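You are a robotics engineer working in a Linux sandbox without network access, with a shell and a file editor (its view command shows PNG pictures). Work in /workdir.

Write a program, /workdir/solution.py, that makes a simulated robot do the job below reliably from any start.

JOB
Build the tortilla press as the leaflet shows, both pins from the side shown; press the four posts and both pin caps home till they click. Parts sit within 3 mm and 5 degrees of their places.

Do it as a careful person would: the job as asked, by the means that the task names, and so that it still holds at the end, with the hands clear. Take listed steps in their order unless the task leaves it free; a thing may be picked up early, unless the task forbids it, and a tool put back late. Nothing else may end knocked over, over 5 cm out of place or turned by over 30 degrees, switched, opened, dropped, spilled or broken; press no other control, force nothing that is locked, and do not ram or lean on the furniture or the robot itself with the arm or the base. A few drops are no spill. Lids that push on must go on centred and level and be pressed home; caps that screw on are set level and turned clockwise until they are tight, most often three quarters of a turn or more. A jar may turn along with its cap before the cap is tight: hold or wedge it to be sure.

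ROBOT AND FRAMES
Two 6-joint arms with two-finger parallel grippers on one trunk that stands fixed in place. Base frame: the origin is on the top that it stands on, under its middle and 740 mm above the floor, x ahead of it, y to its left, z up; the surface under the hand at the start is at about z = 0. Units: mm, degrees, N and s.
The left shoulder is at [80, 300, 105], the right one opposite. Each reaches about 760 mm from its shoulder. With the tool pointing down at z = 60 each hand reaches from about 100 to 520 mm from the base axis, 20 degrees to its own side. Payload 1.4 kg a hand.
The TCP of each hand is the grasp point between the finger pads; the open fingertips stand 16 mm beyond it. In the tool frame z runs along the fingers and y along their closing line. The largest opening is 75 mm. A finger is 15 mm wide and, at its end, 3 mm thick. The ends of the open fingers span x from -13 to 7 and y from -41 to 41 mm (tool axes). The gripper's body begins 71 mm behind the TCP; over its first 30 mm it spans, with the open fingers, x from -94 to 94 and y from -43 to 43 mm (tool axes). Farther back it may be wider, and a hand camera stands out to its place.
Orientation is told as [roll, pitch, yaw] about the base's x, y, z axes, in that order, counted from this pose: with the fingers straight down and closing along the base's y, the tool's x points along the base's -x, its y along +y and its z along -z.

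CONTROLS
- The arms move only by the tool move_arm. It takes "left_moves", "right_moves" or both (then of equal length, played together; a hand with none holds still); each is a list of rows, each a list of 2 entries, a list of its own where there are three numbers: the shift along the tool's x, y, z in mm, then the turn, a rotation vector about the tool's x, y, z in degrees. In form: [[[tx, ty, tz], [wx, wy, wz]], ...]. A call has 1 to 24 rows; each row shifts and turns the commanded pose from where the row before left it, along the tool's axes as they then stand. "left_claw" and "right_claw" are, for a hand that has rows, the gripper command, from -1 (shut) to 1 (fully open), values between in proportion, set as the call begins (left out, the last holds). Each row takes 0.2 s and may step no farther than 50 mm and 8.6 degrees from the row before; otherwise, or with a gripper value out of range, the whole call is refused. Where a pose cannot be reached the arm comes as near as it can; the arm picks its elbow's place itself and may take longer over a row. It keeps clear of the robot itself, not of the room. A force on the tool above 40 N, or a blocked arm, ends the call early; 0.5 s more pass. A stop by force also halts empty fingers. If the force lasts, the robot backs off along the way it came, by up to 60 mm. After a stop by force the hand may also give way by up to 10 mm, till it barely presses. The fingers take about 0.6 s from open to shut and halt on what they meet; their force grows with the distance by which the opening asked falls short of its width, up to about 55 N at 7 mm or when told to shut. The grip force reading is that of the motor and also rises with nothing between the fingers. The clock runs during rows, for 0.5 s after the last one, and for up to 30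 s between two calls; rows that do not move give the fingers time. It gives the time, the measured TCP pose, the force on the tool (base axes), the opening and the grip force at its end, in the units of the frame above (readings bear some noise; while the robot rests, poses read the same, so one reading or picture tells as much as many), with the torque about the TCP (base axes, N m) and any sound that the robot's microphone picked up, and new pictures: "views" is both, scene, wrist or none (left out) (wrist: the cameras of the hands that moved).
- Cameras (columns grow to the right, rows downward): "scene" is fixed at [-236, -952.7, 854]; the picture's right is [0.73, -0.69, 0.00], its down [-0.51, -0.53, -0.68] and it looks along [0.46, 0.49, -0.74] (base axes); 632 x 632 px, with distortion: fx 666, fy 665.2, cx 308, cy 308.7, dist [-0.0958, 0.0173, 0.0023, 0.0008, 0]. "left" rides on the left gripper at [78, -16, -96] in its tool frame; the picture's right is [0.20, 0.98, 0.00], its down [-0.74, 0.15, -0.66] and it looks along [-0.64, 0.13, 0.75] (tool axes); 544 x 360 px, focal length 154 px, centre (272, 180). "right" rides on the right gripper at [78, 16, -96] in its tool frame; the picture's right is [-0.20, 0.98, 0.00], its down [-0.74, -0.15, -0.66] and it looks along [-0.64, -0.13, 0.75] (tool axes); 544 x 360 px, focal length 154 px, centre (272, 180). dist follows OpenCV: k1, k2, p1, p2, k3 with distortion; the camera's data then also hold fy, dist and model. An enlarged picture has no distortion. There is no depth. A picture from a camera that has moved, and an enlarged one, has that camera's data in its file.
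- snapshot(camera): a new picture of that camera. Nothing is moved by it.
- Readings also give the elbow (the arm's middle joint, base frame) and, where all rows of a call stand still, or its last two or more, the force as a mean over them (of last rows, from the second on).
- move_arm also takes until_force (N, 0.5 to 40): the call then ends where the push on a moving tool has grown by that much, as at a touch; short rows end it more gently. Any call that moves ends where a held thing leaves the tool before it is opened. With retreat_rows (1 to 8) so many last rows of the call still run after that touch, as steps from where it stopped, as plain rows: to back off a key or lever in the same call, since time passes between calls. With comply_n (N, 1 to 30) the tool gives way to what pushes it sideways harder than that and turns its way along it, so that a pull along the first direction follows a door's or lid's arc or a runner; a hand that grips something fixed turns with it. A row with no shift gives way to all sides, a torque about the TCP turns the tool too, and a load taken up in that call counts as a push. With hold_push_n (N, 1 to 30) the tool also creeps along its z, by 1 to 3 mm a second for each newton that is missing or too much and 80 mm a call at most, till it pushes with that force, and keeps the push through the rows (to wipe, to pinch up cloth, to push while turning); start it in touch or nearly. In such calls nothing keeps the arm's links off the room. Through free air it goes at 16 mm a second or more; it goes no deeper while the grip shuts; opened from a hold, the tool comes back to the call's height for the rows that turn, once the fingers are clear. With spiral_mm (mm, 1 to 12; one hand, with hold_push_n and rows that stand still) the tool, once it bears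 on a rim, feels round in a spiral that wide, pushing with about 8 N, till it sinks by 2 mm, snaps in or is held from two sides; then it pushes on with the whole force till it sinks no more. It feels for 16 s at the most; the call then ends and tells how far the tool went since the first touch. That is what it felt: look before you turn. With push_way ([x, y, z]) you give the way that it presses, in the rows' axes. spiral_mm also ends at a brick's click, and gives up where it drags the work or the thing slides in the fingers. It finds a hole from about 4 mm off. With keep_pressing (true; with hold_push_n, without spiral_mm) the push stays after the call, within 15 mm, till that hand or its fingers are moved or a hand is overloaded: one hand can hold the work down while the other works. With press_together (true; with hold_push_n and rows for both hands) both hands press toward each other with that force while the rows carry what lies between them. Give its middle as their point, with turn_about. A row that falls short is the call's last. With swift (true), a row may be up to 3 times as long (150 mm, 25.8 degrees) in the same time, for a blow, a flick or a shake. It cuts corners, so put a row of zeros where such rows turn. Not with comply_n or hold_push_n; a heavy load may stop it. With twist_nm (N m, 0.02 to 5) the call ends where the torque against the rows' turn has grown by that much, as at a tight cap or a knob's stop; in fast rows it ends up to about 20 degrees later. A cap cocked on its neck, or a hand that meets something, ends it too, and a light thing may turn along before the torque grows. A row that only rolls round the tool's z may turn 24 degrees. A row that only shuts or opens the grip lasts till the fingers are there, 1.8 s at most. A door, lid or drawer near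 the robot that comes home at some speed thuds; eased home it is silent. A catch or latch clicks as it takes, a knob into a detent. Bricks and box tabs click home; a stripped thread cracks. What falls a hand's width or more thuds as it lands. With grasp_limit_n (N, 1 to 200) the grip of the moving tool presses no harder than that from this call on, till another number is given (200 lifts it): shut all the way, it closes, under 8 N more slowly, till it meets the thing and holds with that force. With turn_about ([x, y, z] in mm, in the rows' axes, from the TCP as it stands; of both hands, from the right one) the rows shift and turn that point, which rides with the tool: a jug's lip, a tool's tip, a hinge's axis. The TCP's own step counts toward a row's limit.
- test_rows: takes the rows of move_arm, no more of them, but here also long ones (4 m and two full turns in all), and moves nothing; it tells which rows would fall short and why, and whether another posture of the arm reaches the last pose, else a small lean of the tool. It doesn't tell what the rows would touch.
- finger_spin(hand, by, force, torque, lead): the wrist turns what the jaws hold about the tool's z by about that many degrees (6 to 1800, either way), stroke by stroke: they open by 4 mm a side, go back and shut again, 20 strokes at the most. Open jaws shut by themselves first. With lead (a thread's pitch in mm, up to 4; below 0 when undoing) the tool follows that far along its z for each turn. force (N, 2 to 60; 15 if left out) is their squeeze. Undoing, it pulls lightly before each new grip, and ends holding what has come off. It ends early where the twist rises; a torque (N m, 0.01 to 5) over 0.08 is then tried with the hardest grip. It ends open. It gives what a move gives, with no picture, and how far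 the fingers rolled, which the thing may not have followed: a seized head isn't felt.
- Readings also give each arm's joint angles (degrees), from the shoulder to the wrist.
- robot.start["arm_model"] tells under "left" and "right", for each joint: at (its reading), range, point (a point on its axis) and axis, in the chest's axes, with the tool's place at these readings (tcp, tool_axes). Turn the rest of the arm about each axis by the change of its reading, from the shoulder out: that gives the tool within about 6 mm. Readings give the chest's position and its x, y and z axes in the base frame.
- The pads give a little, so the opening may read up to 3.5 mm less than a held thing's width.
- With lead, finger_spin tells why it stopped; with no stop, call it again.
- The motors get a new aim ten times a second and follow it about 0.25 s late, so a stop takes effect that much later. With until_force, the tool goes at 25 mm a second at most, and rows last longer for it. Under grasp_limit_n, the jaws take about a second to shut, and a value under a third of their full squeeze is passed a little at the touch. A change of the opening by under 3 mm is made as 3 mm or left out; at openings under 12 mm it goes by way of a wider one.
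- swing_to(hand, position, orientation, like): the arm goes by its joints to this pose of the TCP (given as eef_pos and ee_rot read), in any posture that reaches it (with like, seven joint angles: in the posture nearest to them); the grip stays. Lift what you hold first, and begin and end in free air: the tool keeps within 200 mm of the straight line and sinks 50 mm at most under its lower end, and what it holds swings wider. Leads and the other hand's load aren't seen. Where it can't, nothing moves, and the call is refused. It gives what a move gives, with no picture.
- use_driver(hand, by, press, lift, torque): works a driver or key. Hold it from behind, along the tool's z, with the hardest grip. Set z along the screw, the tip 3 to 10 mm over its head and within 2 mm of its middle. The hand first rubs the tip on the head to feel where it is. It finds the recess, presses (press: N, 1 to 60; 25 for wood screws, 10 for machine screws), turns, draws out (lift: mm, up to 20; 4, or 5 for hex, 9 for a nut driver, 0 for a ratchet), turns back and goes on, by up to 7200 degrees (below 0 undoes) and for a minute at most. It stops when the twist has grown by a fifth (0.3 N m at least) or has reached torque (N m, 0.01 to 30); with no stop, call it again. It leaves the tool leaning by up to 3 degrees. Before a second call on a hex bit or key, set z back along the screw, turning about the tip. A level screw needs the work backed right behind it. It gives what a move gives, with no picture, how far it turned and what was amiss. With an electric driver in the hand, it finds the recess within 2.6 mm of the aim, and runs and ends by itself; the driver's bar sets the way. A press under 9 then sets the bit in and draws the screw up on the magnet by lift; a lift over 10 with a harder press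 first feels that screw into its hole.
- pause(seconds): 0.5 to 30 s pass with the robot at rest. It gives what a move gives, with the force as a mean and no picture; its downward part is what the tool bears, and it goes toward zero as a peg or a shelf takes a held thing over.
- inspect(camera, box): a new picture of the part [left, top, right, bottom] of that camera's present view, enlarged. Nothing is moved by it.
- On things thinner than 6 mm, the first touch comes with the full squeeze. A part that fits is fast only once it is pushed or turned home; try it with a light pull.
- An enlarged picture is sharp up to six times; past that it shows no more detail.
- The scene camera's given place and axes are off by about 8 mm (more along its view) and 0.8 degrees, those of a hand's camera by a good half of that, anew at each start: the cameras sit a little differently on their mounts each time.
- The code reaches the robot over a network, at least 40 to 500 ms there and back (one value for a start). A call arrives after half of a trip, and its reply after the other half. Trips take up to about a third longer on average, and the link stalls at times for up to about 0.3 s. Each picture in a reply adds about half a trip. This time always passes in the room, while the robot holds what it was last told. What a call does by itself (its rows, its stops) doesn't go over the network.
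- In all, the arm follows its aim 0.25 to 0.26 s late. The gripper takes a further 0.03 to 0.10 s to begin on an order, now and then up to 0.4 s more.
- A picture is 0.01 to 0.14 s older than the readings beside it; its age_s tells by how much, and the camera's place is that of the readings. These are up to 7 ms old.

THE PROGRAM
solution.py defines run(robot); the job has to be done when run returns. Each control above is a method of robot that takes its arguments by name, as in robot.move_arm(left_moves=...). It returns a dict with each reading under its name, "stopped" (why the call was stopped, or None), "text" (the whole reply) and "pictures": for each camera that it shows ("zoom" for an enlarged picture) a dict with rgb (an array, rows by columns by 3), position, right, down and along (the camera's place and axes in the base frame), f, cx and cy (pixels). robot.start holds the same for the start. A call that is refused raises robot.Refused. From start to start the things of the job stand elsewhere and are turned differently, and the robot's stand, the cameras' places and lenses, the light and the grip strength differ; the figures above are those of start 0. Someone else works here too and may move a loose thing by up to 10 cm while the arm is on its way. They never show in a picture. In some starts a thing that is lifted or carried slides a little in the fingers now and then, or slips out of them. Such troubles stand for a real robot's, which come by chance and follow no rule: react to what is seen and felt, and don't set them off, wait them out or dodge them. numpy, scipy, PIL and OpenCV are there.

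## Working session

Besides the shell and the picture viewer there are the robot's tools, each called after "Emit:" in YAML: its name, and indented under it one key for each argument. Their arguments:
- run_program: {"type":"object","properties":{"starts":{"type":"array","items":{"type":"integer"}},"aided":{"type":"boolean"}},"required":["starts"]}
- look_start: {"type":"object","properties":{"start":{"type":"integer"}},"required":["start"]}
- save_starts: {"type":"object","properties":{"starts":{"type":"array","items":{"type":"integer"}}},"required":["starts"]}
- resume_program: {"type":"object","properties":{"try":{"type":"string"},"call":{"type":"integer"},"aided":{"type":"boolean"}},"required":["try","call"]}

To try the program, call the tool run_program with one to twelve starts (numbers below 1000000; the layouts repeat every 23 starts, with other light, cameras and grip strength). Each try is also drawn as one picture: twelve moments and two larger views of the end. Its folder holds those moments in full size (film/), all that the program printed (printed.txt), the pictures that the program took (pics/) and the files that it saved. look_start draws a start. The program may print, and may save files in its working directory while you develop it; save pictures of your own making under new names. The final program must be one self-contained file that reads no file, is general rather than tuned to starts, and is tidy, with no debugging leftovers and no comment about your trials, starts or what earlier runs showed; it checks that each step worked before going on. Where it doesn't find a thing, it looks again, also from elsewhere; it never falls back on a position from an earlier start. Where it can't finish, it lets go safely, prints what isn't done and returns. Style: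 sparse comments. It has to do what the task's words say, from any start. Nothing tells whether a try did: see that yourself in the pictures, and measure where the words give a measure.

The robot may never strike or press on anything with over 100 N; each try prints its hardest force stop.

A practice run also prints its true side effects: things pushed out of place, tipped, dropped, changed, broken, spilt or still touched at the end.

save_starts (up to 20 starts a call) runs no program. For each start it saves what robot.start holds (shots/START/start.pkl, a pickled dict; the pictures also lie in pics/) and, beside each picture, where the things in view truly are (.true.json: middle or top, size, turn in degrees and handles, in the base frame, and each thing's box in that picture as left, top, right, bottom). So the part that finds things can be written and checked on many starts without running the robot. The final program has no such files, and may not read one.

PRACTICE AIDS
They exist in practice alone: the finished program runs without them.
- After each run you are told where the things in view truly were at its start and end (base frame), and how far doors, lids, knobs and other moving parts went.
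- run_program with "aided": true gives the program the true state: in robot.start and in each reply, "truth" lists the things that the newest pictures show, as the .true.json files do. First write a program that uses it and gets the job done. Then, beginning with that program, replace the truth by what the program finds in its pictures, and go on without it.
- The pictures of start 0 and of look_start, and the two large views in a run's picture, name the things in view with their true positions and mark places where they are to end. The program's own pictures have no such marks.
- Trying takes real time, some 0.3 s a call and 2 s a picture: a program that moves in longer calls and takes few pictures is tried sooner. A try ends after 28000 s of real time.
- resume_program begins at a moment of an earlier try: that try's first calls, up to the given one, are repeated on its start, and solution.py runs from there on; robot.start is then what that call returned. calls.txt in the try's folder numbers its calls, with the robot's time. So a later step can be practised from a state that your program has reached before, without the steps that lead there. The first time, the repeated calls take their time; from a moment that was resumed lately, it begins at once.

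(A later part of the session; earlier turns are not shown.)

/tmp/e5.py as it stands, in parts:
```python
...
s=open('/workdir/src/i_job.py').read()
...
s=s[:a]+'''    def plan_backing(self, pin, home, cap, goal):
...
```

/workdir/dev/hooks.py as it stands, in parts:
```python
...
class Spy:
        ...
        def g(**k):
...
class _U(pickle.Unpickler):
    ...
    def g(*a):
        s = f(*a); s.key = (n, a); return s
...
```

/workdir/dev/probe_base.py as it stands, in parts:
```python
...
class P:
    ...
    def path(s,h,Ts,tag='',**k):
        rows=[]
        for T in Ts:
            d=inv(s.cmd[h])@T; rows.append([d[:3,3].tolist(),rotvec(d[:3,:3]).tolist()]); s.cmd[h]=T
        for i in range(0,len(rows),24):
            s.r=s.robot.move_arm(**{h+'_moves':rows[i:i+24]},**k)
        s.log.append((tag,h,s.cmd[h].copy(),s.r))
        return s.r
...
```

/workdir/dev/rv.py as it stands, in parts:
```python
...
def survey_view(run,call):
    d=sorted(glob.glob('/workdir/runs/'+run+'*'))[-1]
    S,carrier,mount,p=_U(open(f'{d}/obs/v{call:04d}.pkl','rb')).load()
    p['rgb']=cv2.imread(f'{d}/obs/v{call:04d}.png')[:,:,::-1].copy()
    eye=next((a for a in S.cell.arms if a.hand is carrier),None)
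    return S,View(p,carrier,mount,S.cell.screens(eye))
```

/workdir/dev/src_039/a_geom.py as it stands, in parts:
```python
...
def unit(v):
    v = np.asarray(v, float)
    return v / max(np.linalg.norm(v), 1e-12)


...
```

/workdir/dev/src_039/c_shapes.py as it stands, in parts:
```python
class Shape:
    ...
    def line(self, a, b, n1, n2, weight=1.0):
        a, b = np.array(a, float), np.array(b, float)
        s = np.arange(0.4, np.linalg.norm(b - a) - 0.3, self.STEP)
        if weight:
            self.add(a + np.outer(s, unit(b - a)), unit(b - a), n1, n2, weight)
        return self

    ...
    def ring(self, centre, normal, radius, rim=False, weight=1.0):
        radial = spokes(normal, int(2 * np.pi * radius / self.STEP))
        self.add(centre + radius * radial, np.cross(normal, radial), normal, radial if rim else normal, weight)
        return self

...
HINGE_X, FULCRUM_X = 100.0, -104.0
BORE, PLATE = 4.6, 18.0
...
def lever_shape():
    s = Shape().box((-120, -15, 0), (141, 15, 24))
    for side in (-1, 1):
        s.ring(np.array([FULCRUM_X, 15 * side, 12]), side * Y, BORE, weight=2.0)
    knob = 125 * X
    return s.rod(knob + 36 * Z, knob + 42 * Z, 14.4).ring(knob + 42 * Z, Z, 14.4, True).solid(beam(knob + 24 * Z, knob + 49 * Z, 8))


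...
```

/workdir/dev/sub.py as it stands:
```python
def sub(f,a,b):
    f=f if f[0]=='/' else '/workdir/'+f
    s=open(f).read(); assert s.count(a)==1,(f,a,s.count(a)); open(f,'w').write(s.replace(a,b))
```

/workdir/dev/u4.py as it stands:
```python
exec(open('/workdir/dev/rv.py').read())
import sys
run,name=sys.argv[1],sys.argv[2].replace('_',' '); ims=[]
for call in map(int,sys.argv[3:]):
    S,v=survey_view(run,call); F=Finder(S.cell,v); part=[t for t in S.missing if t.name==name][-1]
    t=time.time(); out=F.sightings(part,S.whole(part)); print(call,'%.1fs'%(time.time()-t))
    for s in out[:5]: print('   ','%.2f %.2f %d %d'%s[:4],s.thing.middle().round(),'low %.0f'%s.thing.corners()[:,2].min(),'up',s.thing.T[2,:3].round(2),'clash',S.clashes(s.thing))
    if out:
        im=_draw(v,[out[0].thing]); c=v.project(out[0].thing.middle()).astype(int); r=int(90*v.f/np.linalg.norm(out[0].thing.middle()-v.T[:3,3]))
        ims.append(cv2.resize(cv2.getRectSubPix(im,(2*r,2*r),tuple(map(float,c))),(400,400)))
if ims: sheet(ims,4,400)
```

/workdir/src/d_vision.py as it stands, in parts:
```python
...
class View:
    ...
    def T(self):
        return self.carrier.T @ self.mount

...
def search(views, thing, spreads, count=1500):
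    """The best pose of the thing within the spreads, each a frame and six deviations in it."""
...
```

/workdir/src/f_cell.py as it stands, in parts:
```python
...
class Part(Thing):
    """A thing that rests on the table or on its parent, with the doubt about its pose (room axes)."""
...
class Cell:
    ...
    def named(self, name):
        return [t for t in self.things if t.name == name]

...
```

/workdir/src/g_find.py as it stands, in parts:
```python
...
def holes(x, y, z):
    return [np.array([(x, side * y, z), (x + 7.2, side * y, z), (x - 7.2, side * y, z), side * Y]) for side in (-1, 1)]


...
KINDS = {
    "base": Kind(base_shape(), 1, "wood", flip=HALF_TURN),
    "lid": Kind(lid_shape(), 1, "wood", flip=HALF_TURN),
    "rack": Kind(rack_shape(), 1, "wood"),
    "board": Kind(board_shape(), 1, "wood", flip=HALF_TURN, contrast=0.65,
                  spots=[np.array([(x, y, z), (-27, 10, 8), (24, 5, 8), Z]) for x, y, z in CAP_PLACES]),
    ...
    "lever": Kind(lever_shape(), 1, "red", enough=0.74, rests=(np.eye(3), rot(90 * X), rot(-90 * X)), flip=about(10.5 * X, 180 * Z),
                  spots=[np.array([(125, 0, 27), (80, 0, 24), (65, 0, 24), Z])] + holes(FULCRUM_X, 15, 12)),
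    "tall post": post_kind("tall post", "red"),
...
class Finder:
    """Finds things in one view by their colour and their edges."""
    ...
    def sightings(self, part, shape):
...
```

View /workdir/dev/o.jpg

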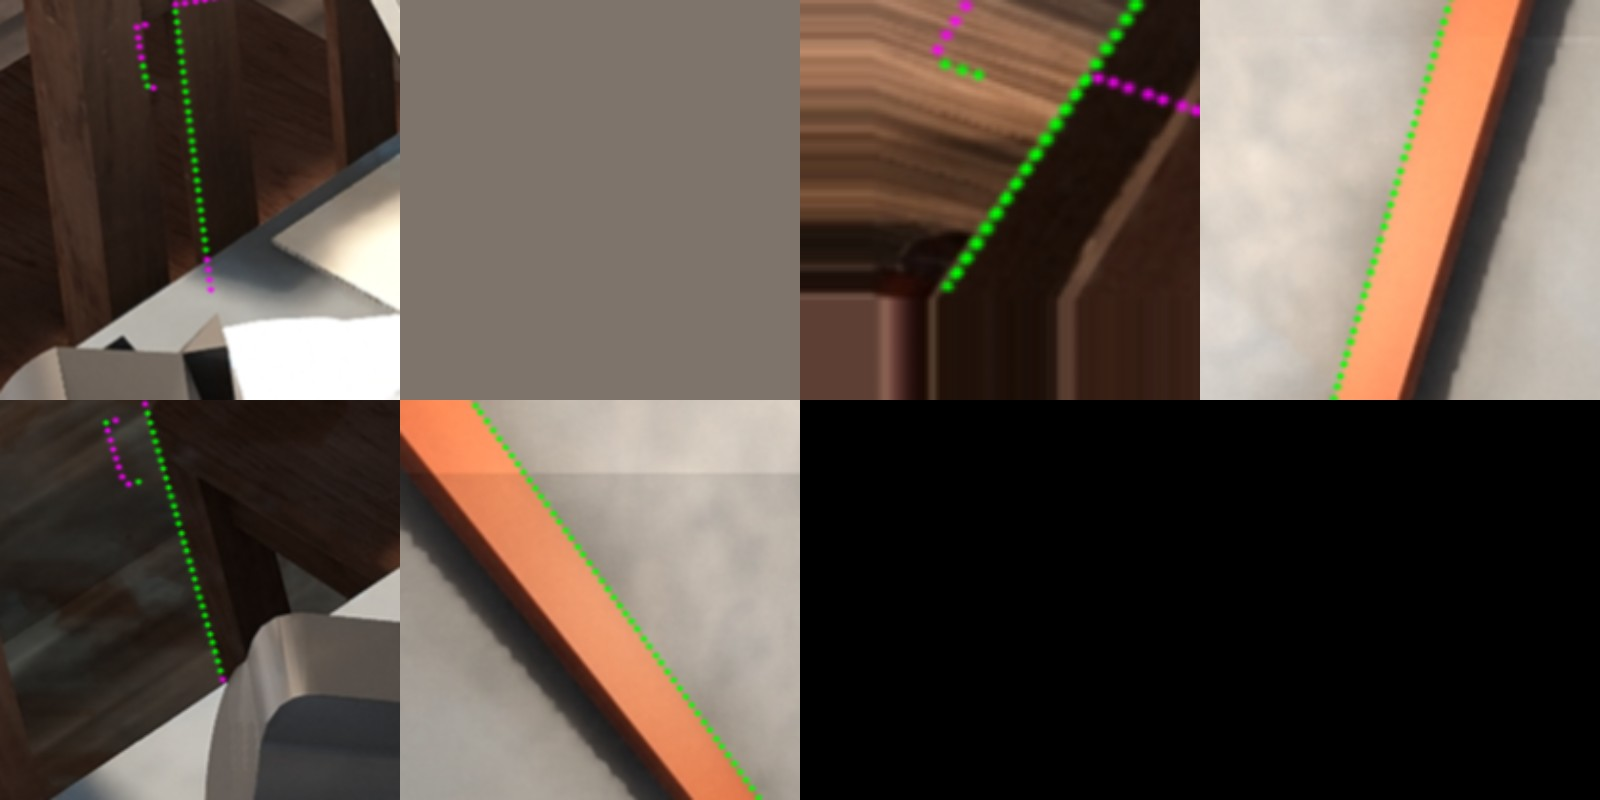

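```bash
cd /workdir; sed -n '/^class Shape/,/^def finger_shape/p' src/c_shapes.py | head -75; sed -n '/^def lengthwise/,/^def /p' src/d_vision.py | head -24; python3 - <<'E'
import cv2,numpy as np
a=cv2.imread('/workdir/runs/042_start152/obs/v0588.png'); b=cv2.imread('/workdir/runs/042_start152/obs/v0611.png')
cv2.imwrite('/workdir/dev/o.jpg',np.hstack([a[:480],b[:480]]))
E
```

```text
class Shape:
    """Edges to be seen, and convex solids that hide things and stand in the way."""
    STEP = 0.7

    def __init__(self):
        self.edges = np.zeros((0, 13))
        self.solids, self.rods = [], []

    def add(self, P, D, n1, n2, weight):
        parts = [np.broadcast_to(v, P.shape) for v in (P, D, n1, n2)]
        self.edges = np.vstack([self.edges, np.hstack(parts + [np.full((len(P), 1), weight)])])

    def line(self, a, b, n1, n2, weight=1.0):
        a, b = np.array(a, float), np.array(b, float)
        s = np.arange(0.4, np.linalg.norm(b - a) - 0.3, self.STEP)
        if weight:
            self.add(a + np.outer(s, unit(b - a)), unit(b - a), n1, n2, weight)
        return self

    def patch(self, x, y, z, length, width, weight=1.0):
        C = [(x + a * length / 2, y + b * width / 2, z) for a, b in ((1, 1), (-1, 1), (-1, -1), (1, -1))]
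        for i in range(4):
            self.line(C[i - 1], C[i], Z, Z, weight)
        return self

    def ring(self, centre, normal, radius, rim=False, weight=1.0):
        radial = spokes(normal, int(2 * np.pi * radius / self.STEP))
        self.add(centre + radius * radial, np.cross(normal, radial), normal, radial if rim else normal, weight)
        return self

    def solid(self, corners):
        self.solids.append(Solid(corners))
        return self

    def box(self, lo, hi, under=0.0):
        ends = np.array([lo, hi], float)
        for k in range(3):
            i, j = (k + 1) % 3, (k + 2) % 3
            for si in (0, 1):
                for sj in (0, 1):
                    ab = ends.copy()
                    ab[:, i], ab[:, j] = ends[si, i], ends[sj, j]
                    n1, n2 = np.eye(3)[i] * (2 * si - 1), np.eye(3)[j] * (2 * sj - 1)
                    self.line(ab[0], ab[1], n1, n2, under if n1[2] + n2[2] < 0 else 1.0)
        return self.solid(corners_of(lo, hi))

    def rod(self, a, b, ra, rb=None):
        a, b, rb = np.array(a, float), np.array(b, float), rb or ra
        self.rods.append((a, b, ra, rb))
        radial = spokes(unit(b - a), 12)
        return self.solid(np.vstack([a + ra * radial, b + rb * radial]))

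    def joined(self, other, T):
        s, e = Shape(), other.edges
        turned = [e[:, k:k + 3] @ T[:3, :3].T for k in (3, 6, 9)]
        s.edges = np.vstack([self.edges, np.hstack([apply(T, e[:, :3])] + turned + [e[:, 12:]])])
        s.solids = self.solids + [Solid(apply(T, b.corners)) for b in other.solids]
        s.rods = self.rods + [(apply(T, a), apply(T, b), ra, rb) for a, b, ra, rb in other.rods]
        return s

    def corners(self):
        return np.vstack([s.corners for s in self.solids])

    def outline(self, eye):
        e = self.edges
        ray = eye - e[:, :3]
        ray /= np.linalg.norm(ray, axis=1, keepdims=True)
        f1, f2 = (ray * e[:, 6:9]).sum(1), (ray * e[:, 9:12]).sum(1)
        drawn = (e[:, 6:9] == e[:, 9:12]).all(1)
        keep = np.maximum(f1, f2) > np.where(drawn, 0.2, 0.0)
        weight = e[:, 12] * np.where(~drawn & (np.minimum(f1, f2) > 0), 0.6, 1.0)
        P, D, W = [e[keep, :3]], [e[keep, 3:6]], [weight[keep]]
        for a, b, ra, rb in self.rods:
            axis, length = unit(b - a), np.linalg.norm(b - a)
            along = (eye - a) @ axis
def lengthwise(views, thing, slender):
    """The share of edges met among those that fix a thing along its length; of a slender one, also at either end."""
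    sights = [(edge_rows(view, thing, s, 0.8)[2], *s) for view in views for s in [view.samples(thing)] if len(s[0]) >= 4]
    if not sights:
        return 0.0
    trust, P, D, W = map(np.concatenate, zip(*sights))
    C = thing.shape.corners()
    k = np.ptp(C, axis=0).argmax()
    along = (P[:, k] - C[:, k].min()) / np.ptp(C[:, k])
    weights = W * np.array([1 - D[:, k] ** 2, slender & (along < 0.2), slender & (along > 0.8)])
    return ((weights @ trust + 6 * trust @ W / W.sum()) / (weights.sum(1) + 6)).min()


def camera_pose(picture):
```

View /workdir/dev/o.jpg

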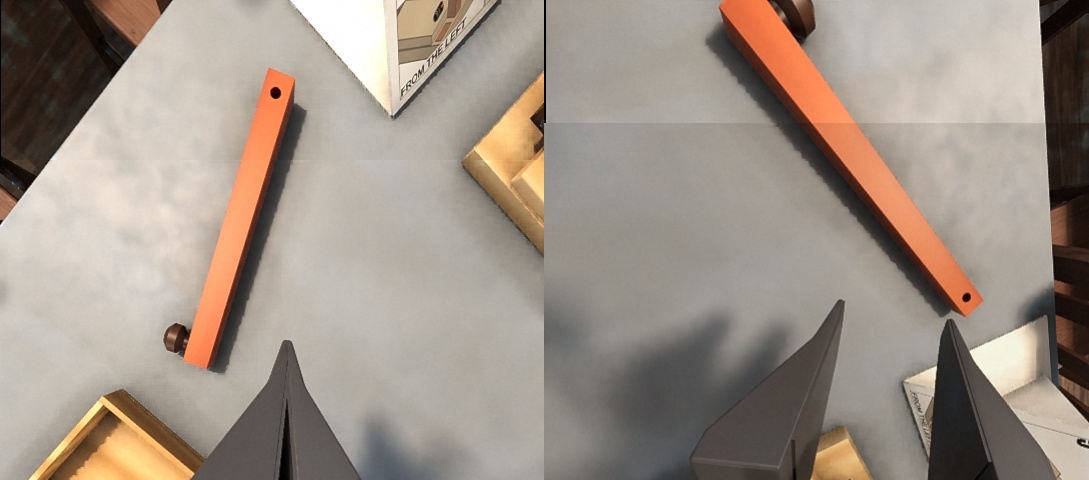

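```bash
cd /workdir; python3 - <<'E'
exec(open('dev/sub.py').read())
sub('src/c_shapes.py','''        s.ring(np.array([FULCRUM_X, 15 * side, 12]), side * Y, BORE, weight=2.0)
    knob = 125 * X
''','''        s.ring(np.array([FULCRUM_X, 15 * side, 12]), side * Y, BORE, weight=2.0)
        s.line((-120, 15 * side, 0), (141, 15 * side, 0), *[unit(side * Y - Z)] * 2)
    knob = 125 * X
''')
sub('src/g_find.py','''spots=[np.array([(125, 0, 27), (80, 0, 24), (65, 0, 24), Z])] + holes(FULCRUM_X, 15, 12)),''',
'''spots=[np.array([(125, 0, 27), (80, 0, 24), (65, 0, 24), Z]), *holes(FULCRUM_X, 15, 12),
                         *(np.array([(125, 0, 39), (85, 0, 39), (70, 0, 39), side * Y]) for side in (-1, 1))]),''')
E
python3 dev/u4.py 042_start152 lever 588 611 649 672 2>&1 | cut -c1-120
cat > dev/u10.py <<'E'
# lever sightings in the first scene view of the runs
exec(open('/workdir/dev/rv.py').read())
half=int(sys.argv[1])
dirs=[d for d in sorted(glob.glob('/workdir/runs/0*_start*')) if glob.glob(d+'/obs/v*.png') and re.search('0(30|39|42)_',d)]
for d in dirs[half::2]:
    calls=[int(f[-8:-4]) for f in sorted(glob.glob(d+'/obs/v*.png'))]
    S0,v=survey_view(os.path.basename(d),calls[0]); S1,_=survey_view(os.path.basename(d),calls[1])
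    cell=S1.cell; known=cell.named('lever'); cell.things=[t for t in cell.things if t.name!='lever']
    v.carrier=cell.scene; v.screens=[(t,m) for t,m in v.screens]+[(t,.7) for t in cell.things]
    out=Finder(cell,v).sightings(Part('lever',KINDS['lever'].shape),KINDS['lever'].shape)
    up=[s for s in out if s.thing.T[2,2]>.9]; side=[s for s in out if s.thing.T[2,2]<.9]
    print(d[-12:],len(known),*['%s %.2f %.2f %d'%(k,*g[0][:3]) if g else k+' -' for k,g in (('up',up),('side',side))],flush=True)
E
(python3 dev/u10.py 0 > /tmp/u9a.txt 2>&1 & python3 dev/u10.py 1 > /tmp/u9b.txt 2>&1; wait); sort /tmp/u9a.txt /tmp/u9b.txt | cut -c1-100 | paste - -
```

```text
588 2.8s
    1.05 1.00 1 1 [553. 257.  14.] low -1 up [ 0.  1. -0.] clash False
    1.05 1.00 1 1 [553. 257.  14.] low -1 up [ 0.  1. -0.] clash False
    1.00 1.00 1 0 [553. 257.  14.] low -2 up [ 0.01  1.   -0.03] clash False
    1.00 1.00 1 0 [553. 257.  14.] low -2 up [ 0.01  1.   -0.03] clash False
    0.93 1.00 0 1 [530. 247.  15.] low -1 up [ 0. -1. -0.] clash False
611 3.0s
    1.05 0.87 1 1 [555. 256.  14.] low -1 up [ 0.  1. -0.] clash False
    1.05 0.87 1 1 [555. 256.  14.] low -1 up [-0.  1. -0.] clash False
    1.01 0.87 1 0 [554. 256.  14.] low -2 up [ 0.01  1.   -0.04] clash False
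    1.01 0.87 1 0 [554. 256.  14.] low -2 up [ 0.01  1.   -0.04] clash False
    0.92 0.95 0 1 [531. 247.  15.] low -1 up [ 0. -1. -0.] clash False
649 3.1s
    1.06 0.85 1 1 [559. 259.  14.] low -1 up [0. 1. 0.] clash False
    1.06 0.85 1 1 [559. 259.  14.] low -1 up [0. 1. 0.] clash False
    1.03 0.85 1 0 [560. 259.  14.] low -2 up [0.01 1.   0.03] clash False
    1.02 0.85 1 0 [560. 259.  14.] low -2 up [0.01 1.   0.03] clash False
    0.92 0.93 0 1 [536. 250.  15.] low -1 up [ 0. -1. -0.] clash False
672 3.1s
    1.04 0.89 1 1 [559. 259.  15.] low -1 up [ 0.  1. -0.] clash False
    1.04 0.89 1 1 [559. 259.  14.] low -1 up [ 0.  1. -0.] clash False
    1.00 0.90 1 0 [559. 259.  14.] low -2 up [ 0.01  1.   -0.04] clash False
    1.00 0.89 1 0 [559. 259.  14.] low -2 up [ 0.01  1.   -0.04] clash False
    0.95 0.96 1 1 [536. 250.  15.] low -1 up [ 0. -1. -0.] clash False
/030_start92 1 up 0.99 1.00 1 side 0.58 1.00 0	/030_start93 1 up 1.01 1.00 1 side 0.53 1.00 0
/030_start98 1 up 0.97 1.00 1 side 0.54 1.00 0	030_start101 1 up 0.98 0.92 1 side 0.75 0.83 1
030_start104 1 up 1.07 1.00 1 side 0.55 0.94 0	030_start108 1 up 1.00 0.94 1 side 0.71 0.94 0
030_start109 1 up 1.02 1.00 1 side 0.63 1.00 0	030_start110 1 up 1.05 0.84 1 side 0.52 1.00 0
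030_start111 1 up 1.01 1.00 1 side 0.53 1.00 0	030_start112 1 up 1.01 1.00 1 side 0.56 1.00 0
030_start113 0 up 0.54 0.49 0 side 0.34 0.59 1	030_start114 1 up 0.91 1.00 1 side 0.50 1.00 0
039_start115 1 up 1.00 1.00 1 side 0.44 1.00 0	039_start116 0 up 0.20 0.36 1 side 0.25 0.64 1
039_start118 1 up 1.05 1.00 1 side 0.65 1.00 0	039_start120 1 up 1.02 1.00 1 side 0.70 1.00 1
039_start121 1 up 0.96 1.00 1 side 0.46 1.00 0	039_start124 1 up 1.00 1.00 1 side 0.48 1.00 0
039_start127 1 up 1.03 1.00 1 side 0.64 1.00 0	039_start129 1 up 0.98 1.00 1 side 0.33 1.00 1
039_start130 0 up 0.05 0.64 1 side 0.45 0.61 0	039_start132 1 up 1.02 1.00 1 side 0.60 0.57 0
039_start136 1 up 0.96 1.00 1 side 0.51 0.51 1	039_start137 1 up 1.01 1.00 1 side 0.66 0.92 0
042_start138 0 up 0.06 0.49 1 side 0.69 0.21 0	042_start139 1 up 0.97 0.91 1 side 0.74 0.67 0
042_start140 0 up 0.59 0.58 0 side 0.57 0.87 0	042_start141 1 up 1.03 1.00 1 side 0.54 1.00 0
042_start144 1 up 0.99 1.00 1 side 0.58 0.96 1	042_start147 1 up 0.98 1.00 1 side 0.57 1.00 0
042_start152 1 up 1.00 1.00 1 side 0.49 1.00 0	042_start159 1 up 1.04 1.00 1 side 0.66 1.00 0
```

```bash
cd /workdir; wc -l src/*.py; ls dev; cat dev/b.sh
```

```text
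    68 src/a_geom.py
    50 src/b_kin.py
   237 src/c_shapes.py
   246 src/d_vision.py
   230 src/e_arm.py
   391 src/f_cell.py
   404 src/g_find.py
   186 src/h_plan.py
   581 src/i_job.py
     9 src/j_run.py
  2402 total
all0.jpg
all1.jpg
b.sh
c.py
cal1.py
cal2.py
cal3.py
cal_-10.pkl
col.py
data.py
dims.py
f1.py
f2.py
f3.py
f4.py
f4.sh
f5.py
f6.py
f7.py
f8.py
f9.py
fake.py
fk.sh
full.py
hooks.py
lay2.py
leaf.jpg
lg.sh
m1.py
m2.py
m3.py
m4.py
m5.py
m6.py
m7.py
o.jpg
off.py
ov.py
p1.py
p2.py
p3.py
p4.py
p5.py
p6.py
pk.py
pl.py
probe_base.py
ps.py
q1.py
q2.py
q3.py
q4.py
q5.py
q6.py
q7.py
q8.py
r101.py
r127.py
r24.py
r24b.py
r45.py
r45b.py
rp.py
rv.py
s1.py
s2.py
sm.py
src_029
src_030
src_039
st.py
sub.py
t1.pkl
t1.py
t2.py
t3.py
t4.py
t5.pkl
t5.py
t6.py
t7.py
tm.py
u1.py
u10.py
u2.py
u3.py
u4.py
u5.py
u6.py
u7.py
u8.py
u9.py
z11.jpg
z20.jpg
#!/bin/sh
cd /workdir; cat src/*.py dev/hooks.py dev/$1.py > solution.py; python3 -m py_compile solution.py; rm -rf __pycache__
```

```bash
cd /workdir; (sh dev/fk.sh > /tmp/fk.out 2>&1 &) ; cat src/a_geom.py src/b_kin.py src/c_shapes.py
```

```text
import re
from collections import namedtuple
from functools import lru_cache

import cv2
import numpy as np
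from scipy.spatial import ConvexHull
from scipy.spatial.transform import Rotation

X, Y, Z = np.eye(3)
DOWN = np.diag([-1.0, 1.0, -1.0])


def unit(v):
    v = np.asarray(v, float)
    return v / max(np.linalg.norm(v), 1e-12)


def rot(vec_deg):
    return cv2.Rodrigues(np.radians(np.asarray(vec_deg, float)))[0]


def rotvec(R):
    return Rotation.from_matrix(R).as_rotvec(degrees=True)


def pose(R=None, p=(0, 0, 0)):
    T = np.eye(4)
    if R is not None:
        T[:3, :3] = R
    T[:3, 3] = p
    return T


def shift(x=0.0, y=0.0, z=0.0):
    return pose(None, (x, y, z))


def inv(T):
    return pose(T[:3, :3].T, -T[:3, :3].T @ T[:3, 3])


def apply(T, P):
    return np.asarray(P, float) @ T[:3, :3].T + T[:3, 3]


def flat(x, y, yaw, z=0.0):
    return pose(rot(Z * yaw), (x, y, z))


def about(point, turn):
    return shift(*point) @ pose(rot(turn)) @ shift(*np.negative(point))


def heading(v):
    return np.degrees(np.arctan2(v[1], v[0]))


def wrap(a):
    return (a + 180.0) % 360.0 - 180.0


def apart(A, B):
    return np.linalg.norm(A[:3, 3] - B[:3, 3]), np.linalg.norm(rotvec(A[:3, :3].T @ B[:3, :3]))


def between(A, B, s):
    return pose(A[:3, :3] @ rot(s * rotvec(A[:3, :3].T @ B[:3, :3])), A[:3, 3] + s * (B[:3, 3] - A[:3, 3]))


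class Chain:
    """Closed-form kinematics; joints are swing, shoulder, elbow, pitch, side tilt and roll."""
    LOW = np.array([-140.0, -70.0, 24.0, -87.0, -72.0, -117.0])
    HIGH = np.array([140.0, 115.0, 165.0, 87.0, 72.0, 117.0])
    ENDS = LOW - (2, 2, 2, 0.5, 12, 0.5), HIGH + (2, 2, 2, 0.5, 12, 0.5)

    def __init__(self, model, chest):
        P = np.array(model["point"]) + chest
        at, axes = model["at"], np.array(model["tool_axes"]).T
        self.foot = np.array([P[0, 0], P[0, 1], P[1, 2]])
        self.out = np.linalg.norm(P[1, :2] - P[0, :2])
        self.upper, self.fore = np.linalg.norm(P[3] - P[1]), np.linalg.norm(P[4] - P[3])
        self.bend = at[3] - np.degrees(np.arccos(unit(P[3] - P[1]) @ unit(P[4] - P[3])))
        roll = unit(model["axis"][6])
        wrist = P[6] + roll * ((P[5] - P[6]) @ roll)
        self.link = np.linalg.norm(wrist - P[4])
        self.wrist = axes.T @ (wrist - np.array(model["tcp"]) - chest)

    def joints(self, T):
        """Takes one pose or many; one that is too far gives an elbow below its range."""
        w = T[..., :3, :3] @ self.wrist + T[..., :3, 3] - self.foot
        swing = np.arctan2(w[..., 1], w[..., 0])
        cos, sin = np.cos(swing)[..., None], np.sin(swing)[..., None]
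        radial, across, up = cos * T[..., 0, :3] + sin * T[..., 1, :3], cos * T[..., 1, :3] - sin * T[..., 0, :3], T[..., 2, :3]
        pitch = np.arctan2(-radial[..., 2], -up[..., 2]) + np.pi
        r = np.hypot(w[..., 0], w[..., 1]) - self.out - self.link * np.sin(pitch)
        h = w[..., 2] - self.link * np.cos(pitch)
        c = (r * r + h * h - self.upper ** 2 - self.fore ** 2) / (2 * self.upper * self.fore)
        elbow = np.where(c < 1, np.arccos(np.clip(c, -1, 1)), 1 - c)
        shoulder = np.arctan2(r, h) - np.arctan2(self.fore * np.sin(elbow), self.upper + self.fore * np.cos(elbow))
        level = radial * np.cos(pitch)[..., None] - up * np.sin(pitch)[..., None]
        tilt, roll = np.arcsin(np.clip(across[..., 2], -1, 1)), np.arctan2(-level[..., 1], level[..., 0])
        q = np.degrees(np.stack([swing, shoulder, elbow, pitch - shoulder - elbow, tilt, roll], -1))
        return q + [0, 0, self.bend, -self.bend, 0, 0]

    def slack(self, q):
        return np.minimum(q - self.LOW, self.HIGH - q).min(-1)

    def bones(self, q):
        swing, a, b, c = np.radians([q[0], q[1], q[1] + q[2] - self.bend, q[1] + q[2] + q[3]])
        radial = np.array([np.cos(swing), np.sin(swing), 0])
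        steps = [self.foot + radial * self.out]
        steps += [n * (radial * np.sin(t) + Z * np.cos(t)) for n, t in ((self.upper, a), (self.fore, b), (self.link, c))]
        return np.cumsum(steps, axis=0)

    def tool(self, q):
        R = rot(Z * q[0]) @ rot(Y * (q[1] + q[2] + q[3])) @ rot(-X * q[4]) @ rot(Z * q[5])
        return pose(R, self.bones(q)[3] - R @ self.wrist)


class Shape:
    """Edges to be seen, and convex solids that hide things and stand in the way."""
    STEP = 0.7

    def __init__(self):
        self.edges = np.zeros((0, 13))
        self.solids, self.rods = [], []

    def add(self, P, D, n1, n2, weight):
        parts = [np.broadcast_to(v, P.shape) for v in (P, D, n1, n2)]
        self.edges = np.vstack([self.edges, np.hstack(parts + [np.full((len(P), 1), weight)])])

    def line(self, a, b, n1, n2, weight=1.0):
        a, b = np.array(a, float), np.array(b, float)
        s = np.arange(0.4, np.linalg.norm(b - a) - 0.3, self.STEP)
        if weight:
            self.add(a + np.outer(s, unit(b - a)), unit(b - a), n1, n2, weight)
        return self

    def patch(self, x, y, z, length, width, weight=1.0):
        C = [(x + a * length / 2, y + b * width / 2, z) for a, b in ((1, 1), (-1, 1), (-1, -1), (1, -1))]
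        for i in range(4):
            self.line(C[i - 1], C[i], Z, Z, weight)
        return self

    def ring(self, centre, normal, radius, rim=False, weight=1.0):
        radial = spokes(normal, int(2 * np.pi * radius / self.STEP))
        self.add(centre + radius * radial, np.cross(normal, radial), normal, radial if rim else normal, weight)
        return self

    def solid(self, corners):
        self.solids.append(Solid(corners))
        return self

    def box(self, lo, hi, under=0.0):
        ends = np.array([lo, hi], float)
        for k in range(3):
            i, j = (k + 1) % 3, (k + 2) % 3
            for si in (0, 1):
                for sj in (0, 1):
                    ab = ends.copy()
                    ab[:, i], ab[:, j] = ends[si, i], ends[sj, j]
                    n1, n2 = np.eye(3)[i] * (2 * si - 1), np.eye(3)[j] * (2 * sj - 1)
                    self.line(ab[0], ab[1], n1, n2, under if n1[2] + n2[2] < 0 else 1.0)
        return self.solid(corners_of(lo, hi))

    def rod(self, a, b, ra, rb=None):
        a, b, rb = np.array(a, float), np.array(b, float), rb or ra
        self.rods.append((a, b, ra, rb))
        radial = spokes(unit(b - a), 12)
        return self.solid(np.vstack([a + ra * radial, b + rb * radial]))

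    def joined(self, other, T):
        s, e = Shape(), other.edges
        turned = [e[:, k:k + 3] @ T[:3, :3].T for k in (3, 6, 9)]
        s.edges = np.vstack([self.edges, np.hstack([apply(T, e[:, :3])] + turned + [e[:, 12:]])])
        s.solids = self.solids + [Solid(apply(T, b.corners)) for b in other.solids]
        s.rods = self.rods + [(apply(T, a), apply(T, b), ra, rb) for a, b, ra, rb in other.rods]
        return s

    def corners(self):
        return np.vstack([s.corners for s in self.solids])

    def outline(self, eye):
        e = self.edges
        ray = eye - e[:, :3]
        ray /= np.linalg.norm(ray, axis=1, keepdims=True)
        f1, f2 = (ray * e[:, 6:9]).sum(1), (ray * e[:, 9:12]).sum(1)
        drawn = (e[:, 6:9] == e[:, 9:12]).all(1)
        keep = np.maximum(f1, f2) > np.where(drawn, 0.2, 0.0)
        weight = e[:, 12] * np.where(~drawn & (np.minimum(f1, f2) > 0), 0.6, 1.0)
        P, D, W = [e[keep, :3]], [e[keep, 3:6]], [weight[keep]]
        for a, b, ra, rb in self.rods:
            axis, length = unit(b - a), np.linalg.norm(b - a)
            along = (eye - a) @ axis
            off = eye - a - along * axis
            c = (ra + (rb - ra) * along / length) / max(np.linalg.norm(off), 1e-6)
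            s = np.arange(0.3, length, self.STEP)[:, None] / length
            for side in (-1, 1) if abs(c) < 0.95 else ():
                n = c * unit(off) + side * np.sqrt(1 - c * c) * np.cross(axis, unit(off))
                p, q = a + ra * n, b + rb * n
                P.append(p + s * (q - p))
                D.append(np.tile(unit(q - p), (len(s), 1)))
                W.append(np.ones(len(s)))
        return np.vstack(P), np.vstack(D), np.concatenate(W)


class Solid:
    def __init__(self, corners):
        self.corners = np.array(corners, float)
        planes = np.unique(ConvexHull(self.corners).equations.round(4), axis=0)
        self.normals, self.offsets = planes[:, :3], planes[:, 3]
        self.centre = self.corners.mean(0)
        self.radius = np.linalg.norm(self.corners - self.centre, axis=1).max()

    def distance(self, P):
        return (P @ self.normals.T + self.offsets).max(-1)

    def hides(self, eye, P, margin):
        a = eye @ self.normals.T + self.offsets - margin
        slope = P @ self.normals.T + self.offsets - margin - a
        t = -a / np.where(np.abs(slope) < 1e-9, 1e-9, slope)
        enter, leave = np.where(slope <= -1e-9, t, 0).max(1), np.where(slope > -1e-9, t, 1).min(1)
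        return np.maximum(enter, 0) < np.minimum(leave, 1)


def corners_of(lo, hi):
    return np.array([(x, y, z) for x in (lo[0], hi[0]) for y in (lo[1], hi[1]) for z in (lo[2], hi[2])], float)


def spokes(axis, n):
    u = unit(np.cross(axis, Z if abs(axis[2]) < 0.9 else X))
    t = np.arange(n)[:, None] * 2 * np.pi / n
    return np.cos(t) * u + np.sin(t) * np.cross(axis, u)


# Every part has the axes that it has in the built press: x from the red marks to the hinge, z up.
DECK, SOCKET_DEPTH, POST_Y = 26.8, 14.8, 23.7
HINGE_X, FULCRUM_X = 100.0, -104.0
BORE, PLATE = 4.6, 18.0
PIN_PLACES, CAP_PLACES = ((0.3, -41.7, 22.3), (-54.7, -41.7, 22.3)), ((53.4, 35, 17.5), (53.4, -25, 17.5))


def base_shape():
    s = Shape().box((-130, -81.7, 0), (130, 81.7, DECK))
    for side in (-1, 1):
        s.patch(HINGE_X, side * POST_Y, DECK, 24.8, 16.8, 2.0)
        s.patch(FULCRUM_X, side * POST_Y, DECK, 32.8, 16.8, 2.0)
        s.patch(-107, side * 58, DECK + 0.5, 26, 32, 2.0)
    return s


def post_shape(width, height):
    w = width / 2
    s = Shape().box((-w, -8, 1.5), (w, 8, height), under=0.4)
    foot = corners_of((1.5 - w, -6.5, 0), (w - 1.5, 6.5, 0))[[0, 2, 6, 4]]
    for i in range(4):
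        s.line(foot[i - 1], foot[i], -Z, unit(unit(foot[i - 1] + foot[i]) - Z))
    for side in (-1, 1):
        s.ring(np.array([0, 8 * side, height - 15]), side * Y, BORE, weight=2.0)
    return s.solid(np.vstack([foot, corners_of((-w, -8, 1.5), (w, 8, 1.5))[::2]]))


def lid_shape():
    s = Shape().box((-86.3, -79.8, 0), (86, 79.8, PLATE)).box((-70, -15, PLATE), (112, 15, 42))
    for side in (-1, 1):
        s.ring(np.array([HINGE_X, 15 * side, 30]), side * Y, BORE, weight=2.0)
    return s


def lever_shape():
    s = Shape().box((-120, -15, 0), (141, 15, 24))
    for side in (-1, 1):
        s.ring(np.array([FULCRUM_X, 15 * side, 12]), side * Y, BORE, weight=2.0)
        s.line((-120, 15 * side, 0), (141, 15 * side, 0), *[unit(side * Y - Z)] * 2)
    knob = 125 * X
    return s.rod(knob + 36 * Z, knob + 42 * Z, 14.4).ring(knob + 42 * Z, Z, 14.4, True).solid(beam(knob + 24 * Z, knob + 49 * Z, 8))


def pin_shape():
    s = Shape().rod(-8 * Y, 7.6 * Y, 8.9).rod(7.6 * Y, 79 * Y, 4).rod(79 * Y, 84 * Y, 4, 1.5)
    return s.ring(-8 * Y, -Y, 8.8, True).ring(7.6 * Y, Y, 8.8, True).ring(84 * Y, Y, 1.5, True)


def cap_shape():
    s, radial = Shape().rod(-9 * Y, 7.6 * Y, 8.85).rod(7.6 * Y, 9 * Y, 8.85, 7.45), spokes(Y, 80)
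    s.add(7.6 * Y + 8.85 * radial, np.cross(Y, radial), (radial + Y) / 2 ** 0.5, radial, 0.7)
    return s.ring(-9 * Y, -Y, 8.85, True).ring(9 * Y, Y, 7.45, True).ring(-9 * Y, -Y, 5.35, weight=0.5)


def rack_shape():
    s = Shape().box((-65, -55, 0), (65, 55, 20))
    for side in (-1, 1):
        s.patch(35, 30 * side, 20, 33.8, 17.8).patch(-35, 30 * side, 20, 25.8, 17.8)
    return s


def board_shape():
    s = Shape().box((-85, -62, 0), (85, 62, 8))
    for x, y, _ in PIN_PLACES:
        s.solid(corners_of((x - 9, y + 15, 8), (x + 9, y + 21, 20))).solid(corners_of((x - 9, y + 80, 8), (x + 9, y + 88, 20)))
    for x, y, _ in CAP_PLACES:
        s.solid(corners_of((x - 13, y - 6.5, 8), (x + 13, y + 6.5, 13)))
    return s


def crate_shape():
    return Shape().box((-173.5, -104, 0), (173.5, 104, 40))


def jar_shape():
    return Shape().rod(8 * Z, 64 * Z, 27).solid(beam(0 * Z, 8 * Z, 24)).rod(72 * Z, 81 * Z, 26).ring(81 * Z, Z, 25.5, True).ring(72 * Z, Z, 26).ring(6 * Z, Z, 26.5)


def leaflet_shape():
    C = np.array([(-99, -210, 1), (-99, 210, 1), (56, 210, 265), (56, -210, 265)], float)
    s, front = Shape(), unit((-264, 0, 155))
    for i in range(4):
        s.line(C[i - 1], C[i], front, front)
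    return s.solid(np.vstack([C, C * (1, 1, 0)]))


def beam(a, b, radius):
    radial = radius * spokes(unit(np.subtract(b, a)), 8)
    return np.vstack([a + radial, b + radial])


@lru_cache(maxsize=None)
def finger_shape(side):
    s, m, out = Shape(), np.array([1.0, side, 1.0]), side * Y
    back = m * [(5.5, 3, 15.7), (6.3, 7.2, -11.5), (7, 18.7, -40)]
    s.line(back[0], back[1], X, out).line(back[1], back[2], X, out).line(m * (5.5, 0, 15.7), back[0], X, Z, 4.0)
    s.line(m * (4, 0, 16), m * (-5.5, 0, 16), Z, -out, 2.0).line(m * (-5.5, 0, 16), m * (-34, 0.5, -20), unit(Z - X), -out)
    tip = [(6, 0, 16), (-6.5, 0, 16), (6, 3, 16), (-6.5, 3, 16)]
    knee = [(6.5, 0.5, -11.5), (-31, 0.5, -11.5), (6.5, 7.2, -11.5), (-31, 7.2, -11.5)]
    heel = [(8, 1, -44), (8, 21, -44), (-72, 1, -42), (-72, 20, -42)]
    return s.solid(m * (tip + knee)).solid(m * (knee + heel)).solid(m * corners_of((-92, 0, -60), (8, 24, -44)))


def gripper_shape(gap):
    s = Shape().joined(finger_shape(1), shift(0, gap / 2)).joined(finger_shape(-1), shift(0, -gap / 2))
    return s.solid(corners_of((-94, -43, -76), (4, 43, -56))).solid(beam((-44, 0, -76), (-44, 0, -195), 32))


@lru_cache(maxsize=None)
def gripper_balls(gap, camera_y):
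    """The gripper as balls (x, y, z, radius); those of the fingertips come first."""
    rows = []
    for z, back, thick in ((16, -6.5, 3), (9, -13, 4), (1, -20, 5.3), (-11, -31, 7.2), (-22, -45, 12), (-33, -60, 16), (-45, -92, 22), (-58, -92, 24)):
        for x in np.linspace(back, 6.5, int(np.ceil((6.5 - back) / 11)) + 1):
            rows += [(x, side * (gap / 2 + y), z, 0) for side in (-1, 1) for y in (0, thick)]
    rows += [(x, y, -68, 11) for x in np.linspace(-83, -7, 5) for y in np.linspace(-33, 33, 5)]
    rows += [(-44, 0, z, 31) for z in range(-90, -181, -22)] + [(-82, 0, -90, 18)]
    rows += [(x, camera_y * x / 78, -103, 7) for x in range(0, 70, 12)] + [(78, camera_y, -96, 18)]
    return np.array(rows, float)
```

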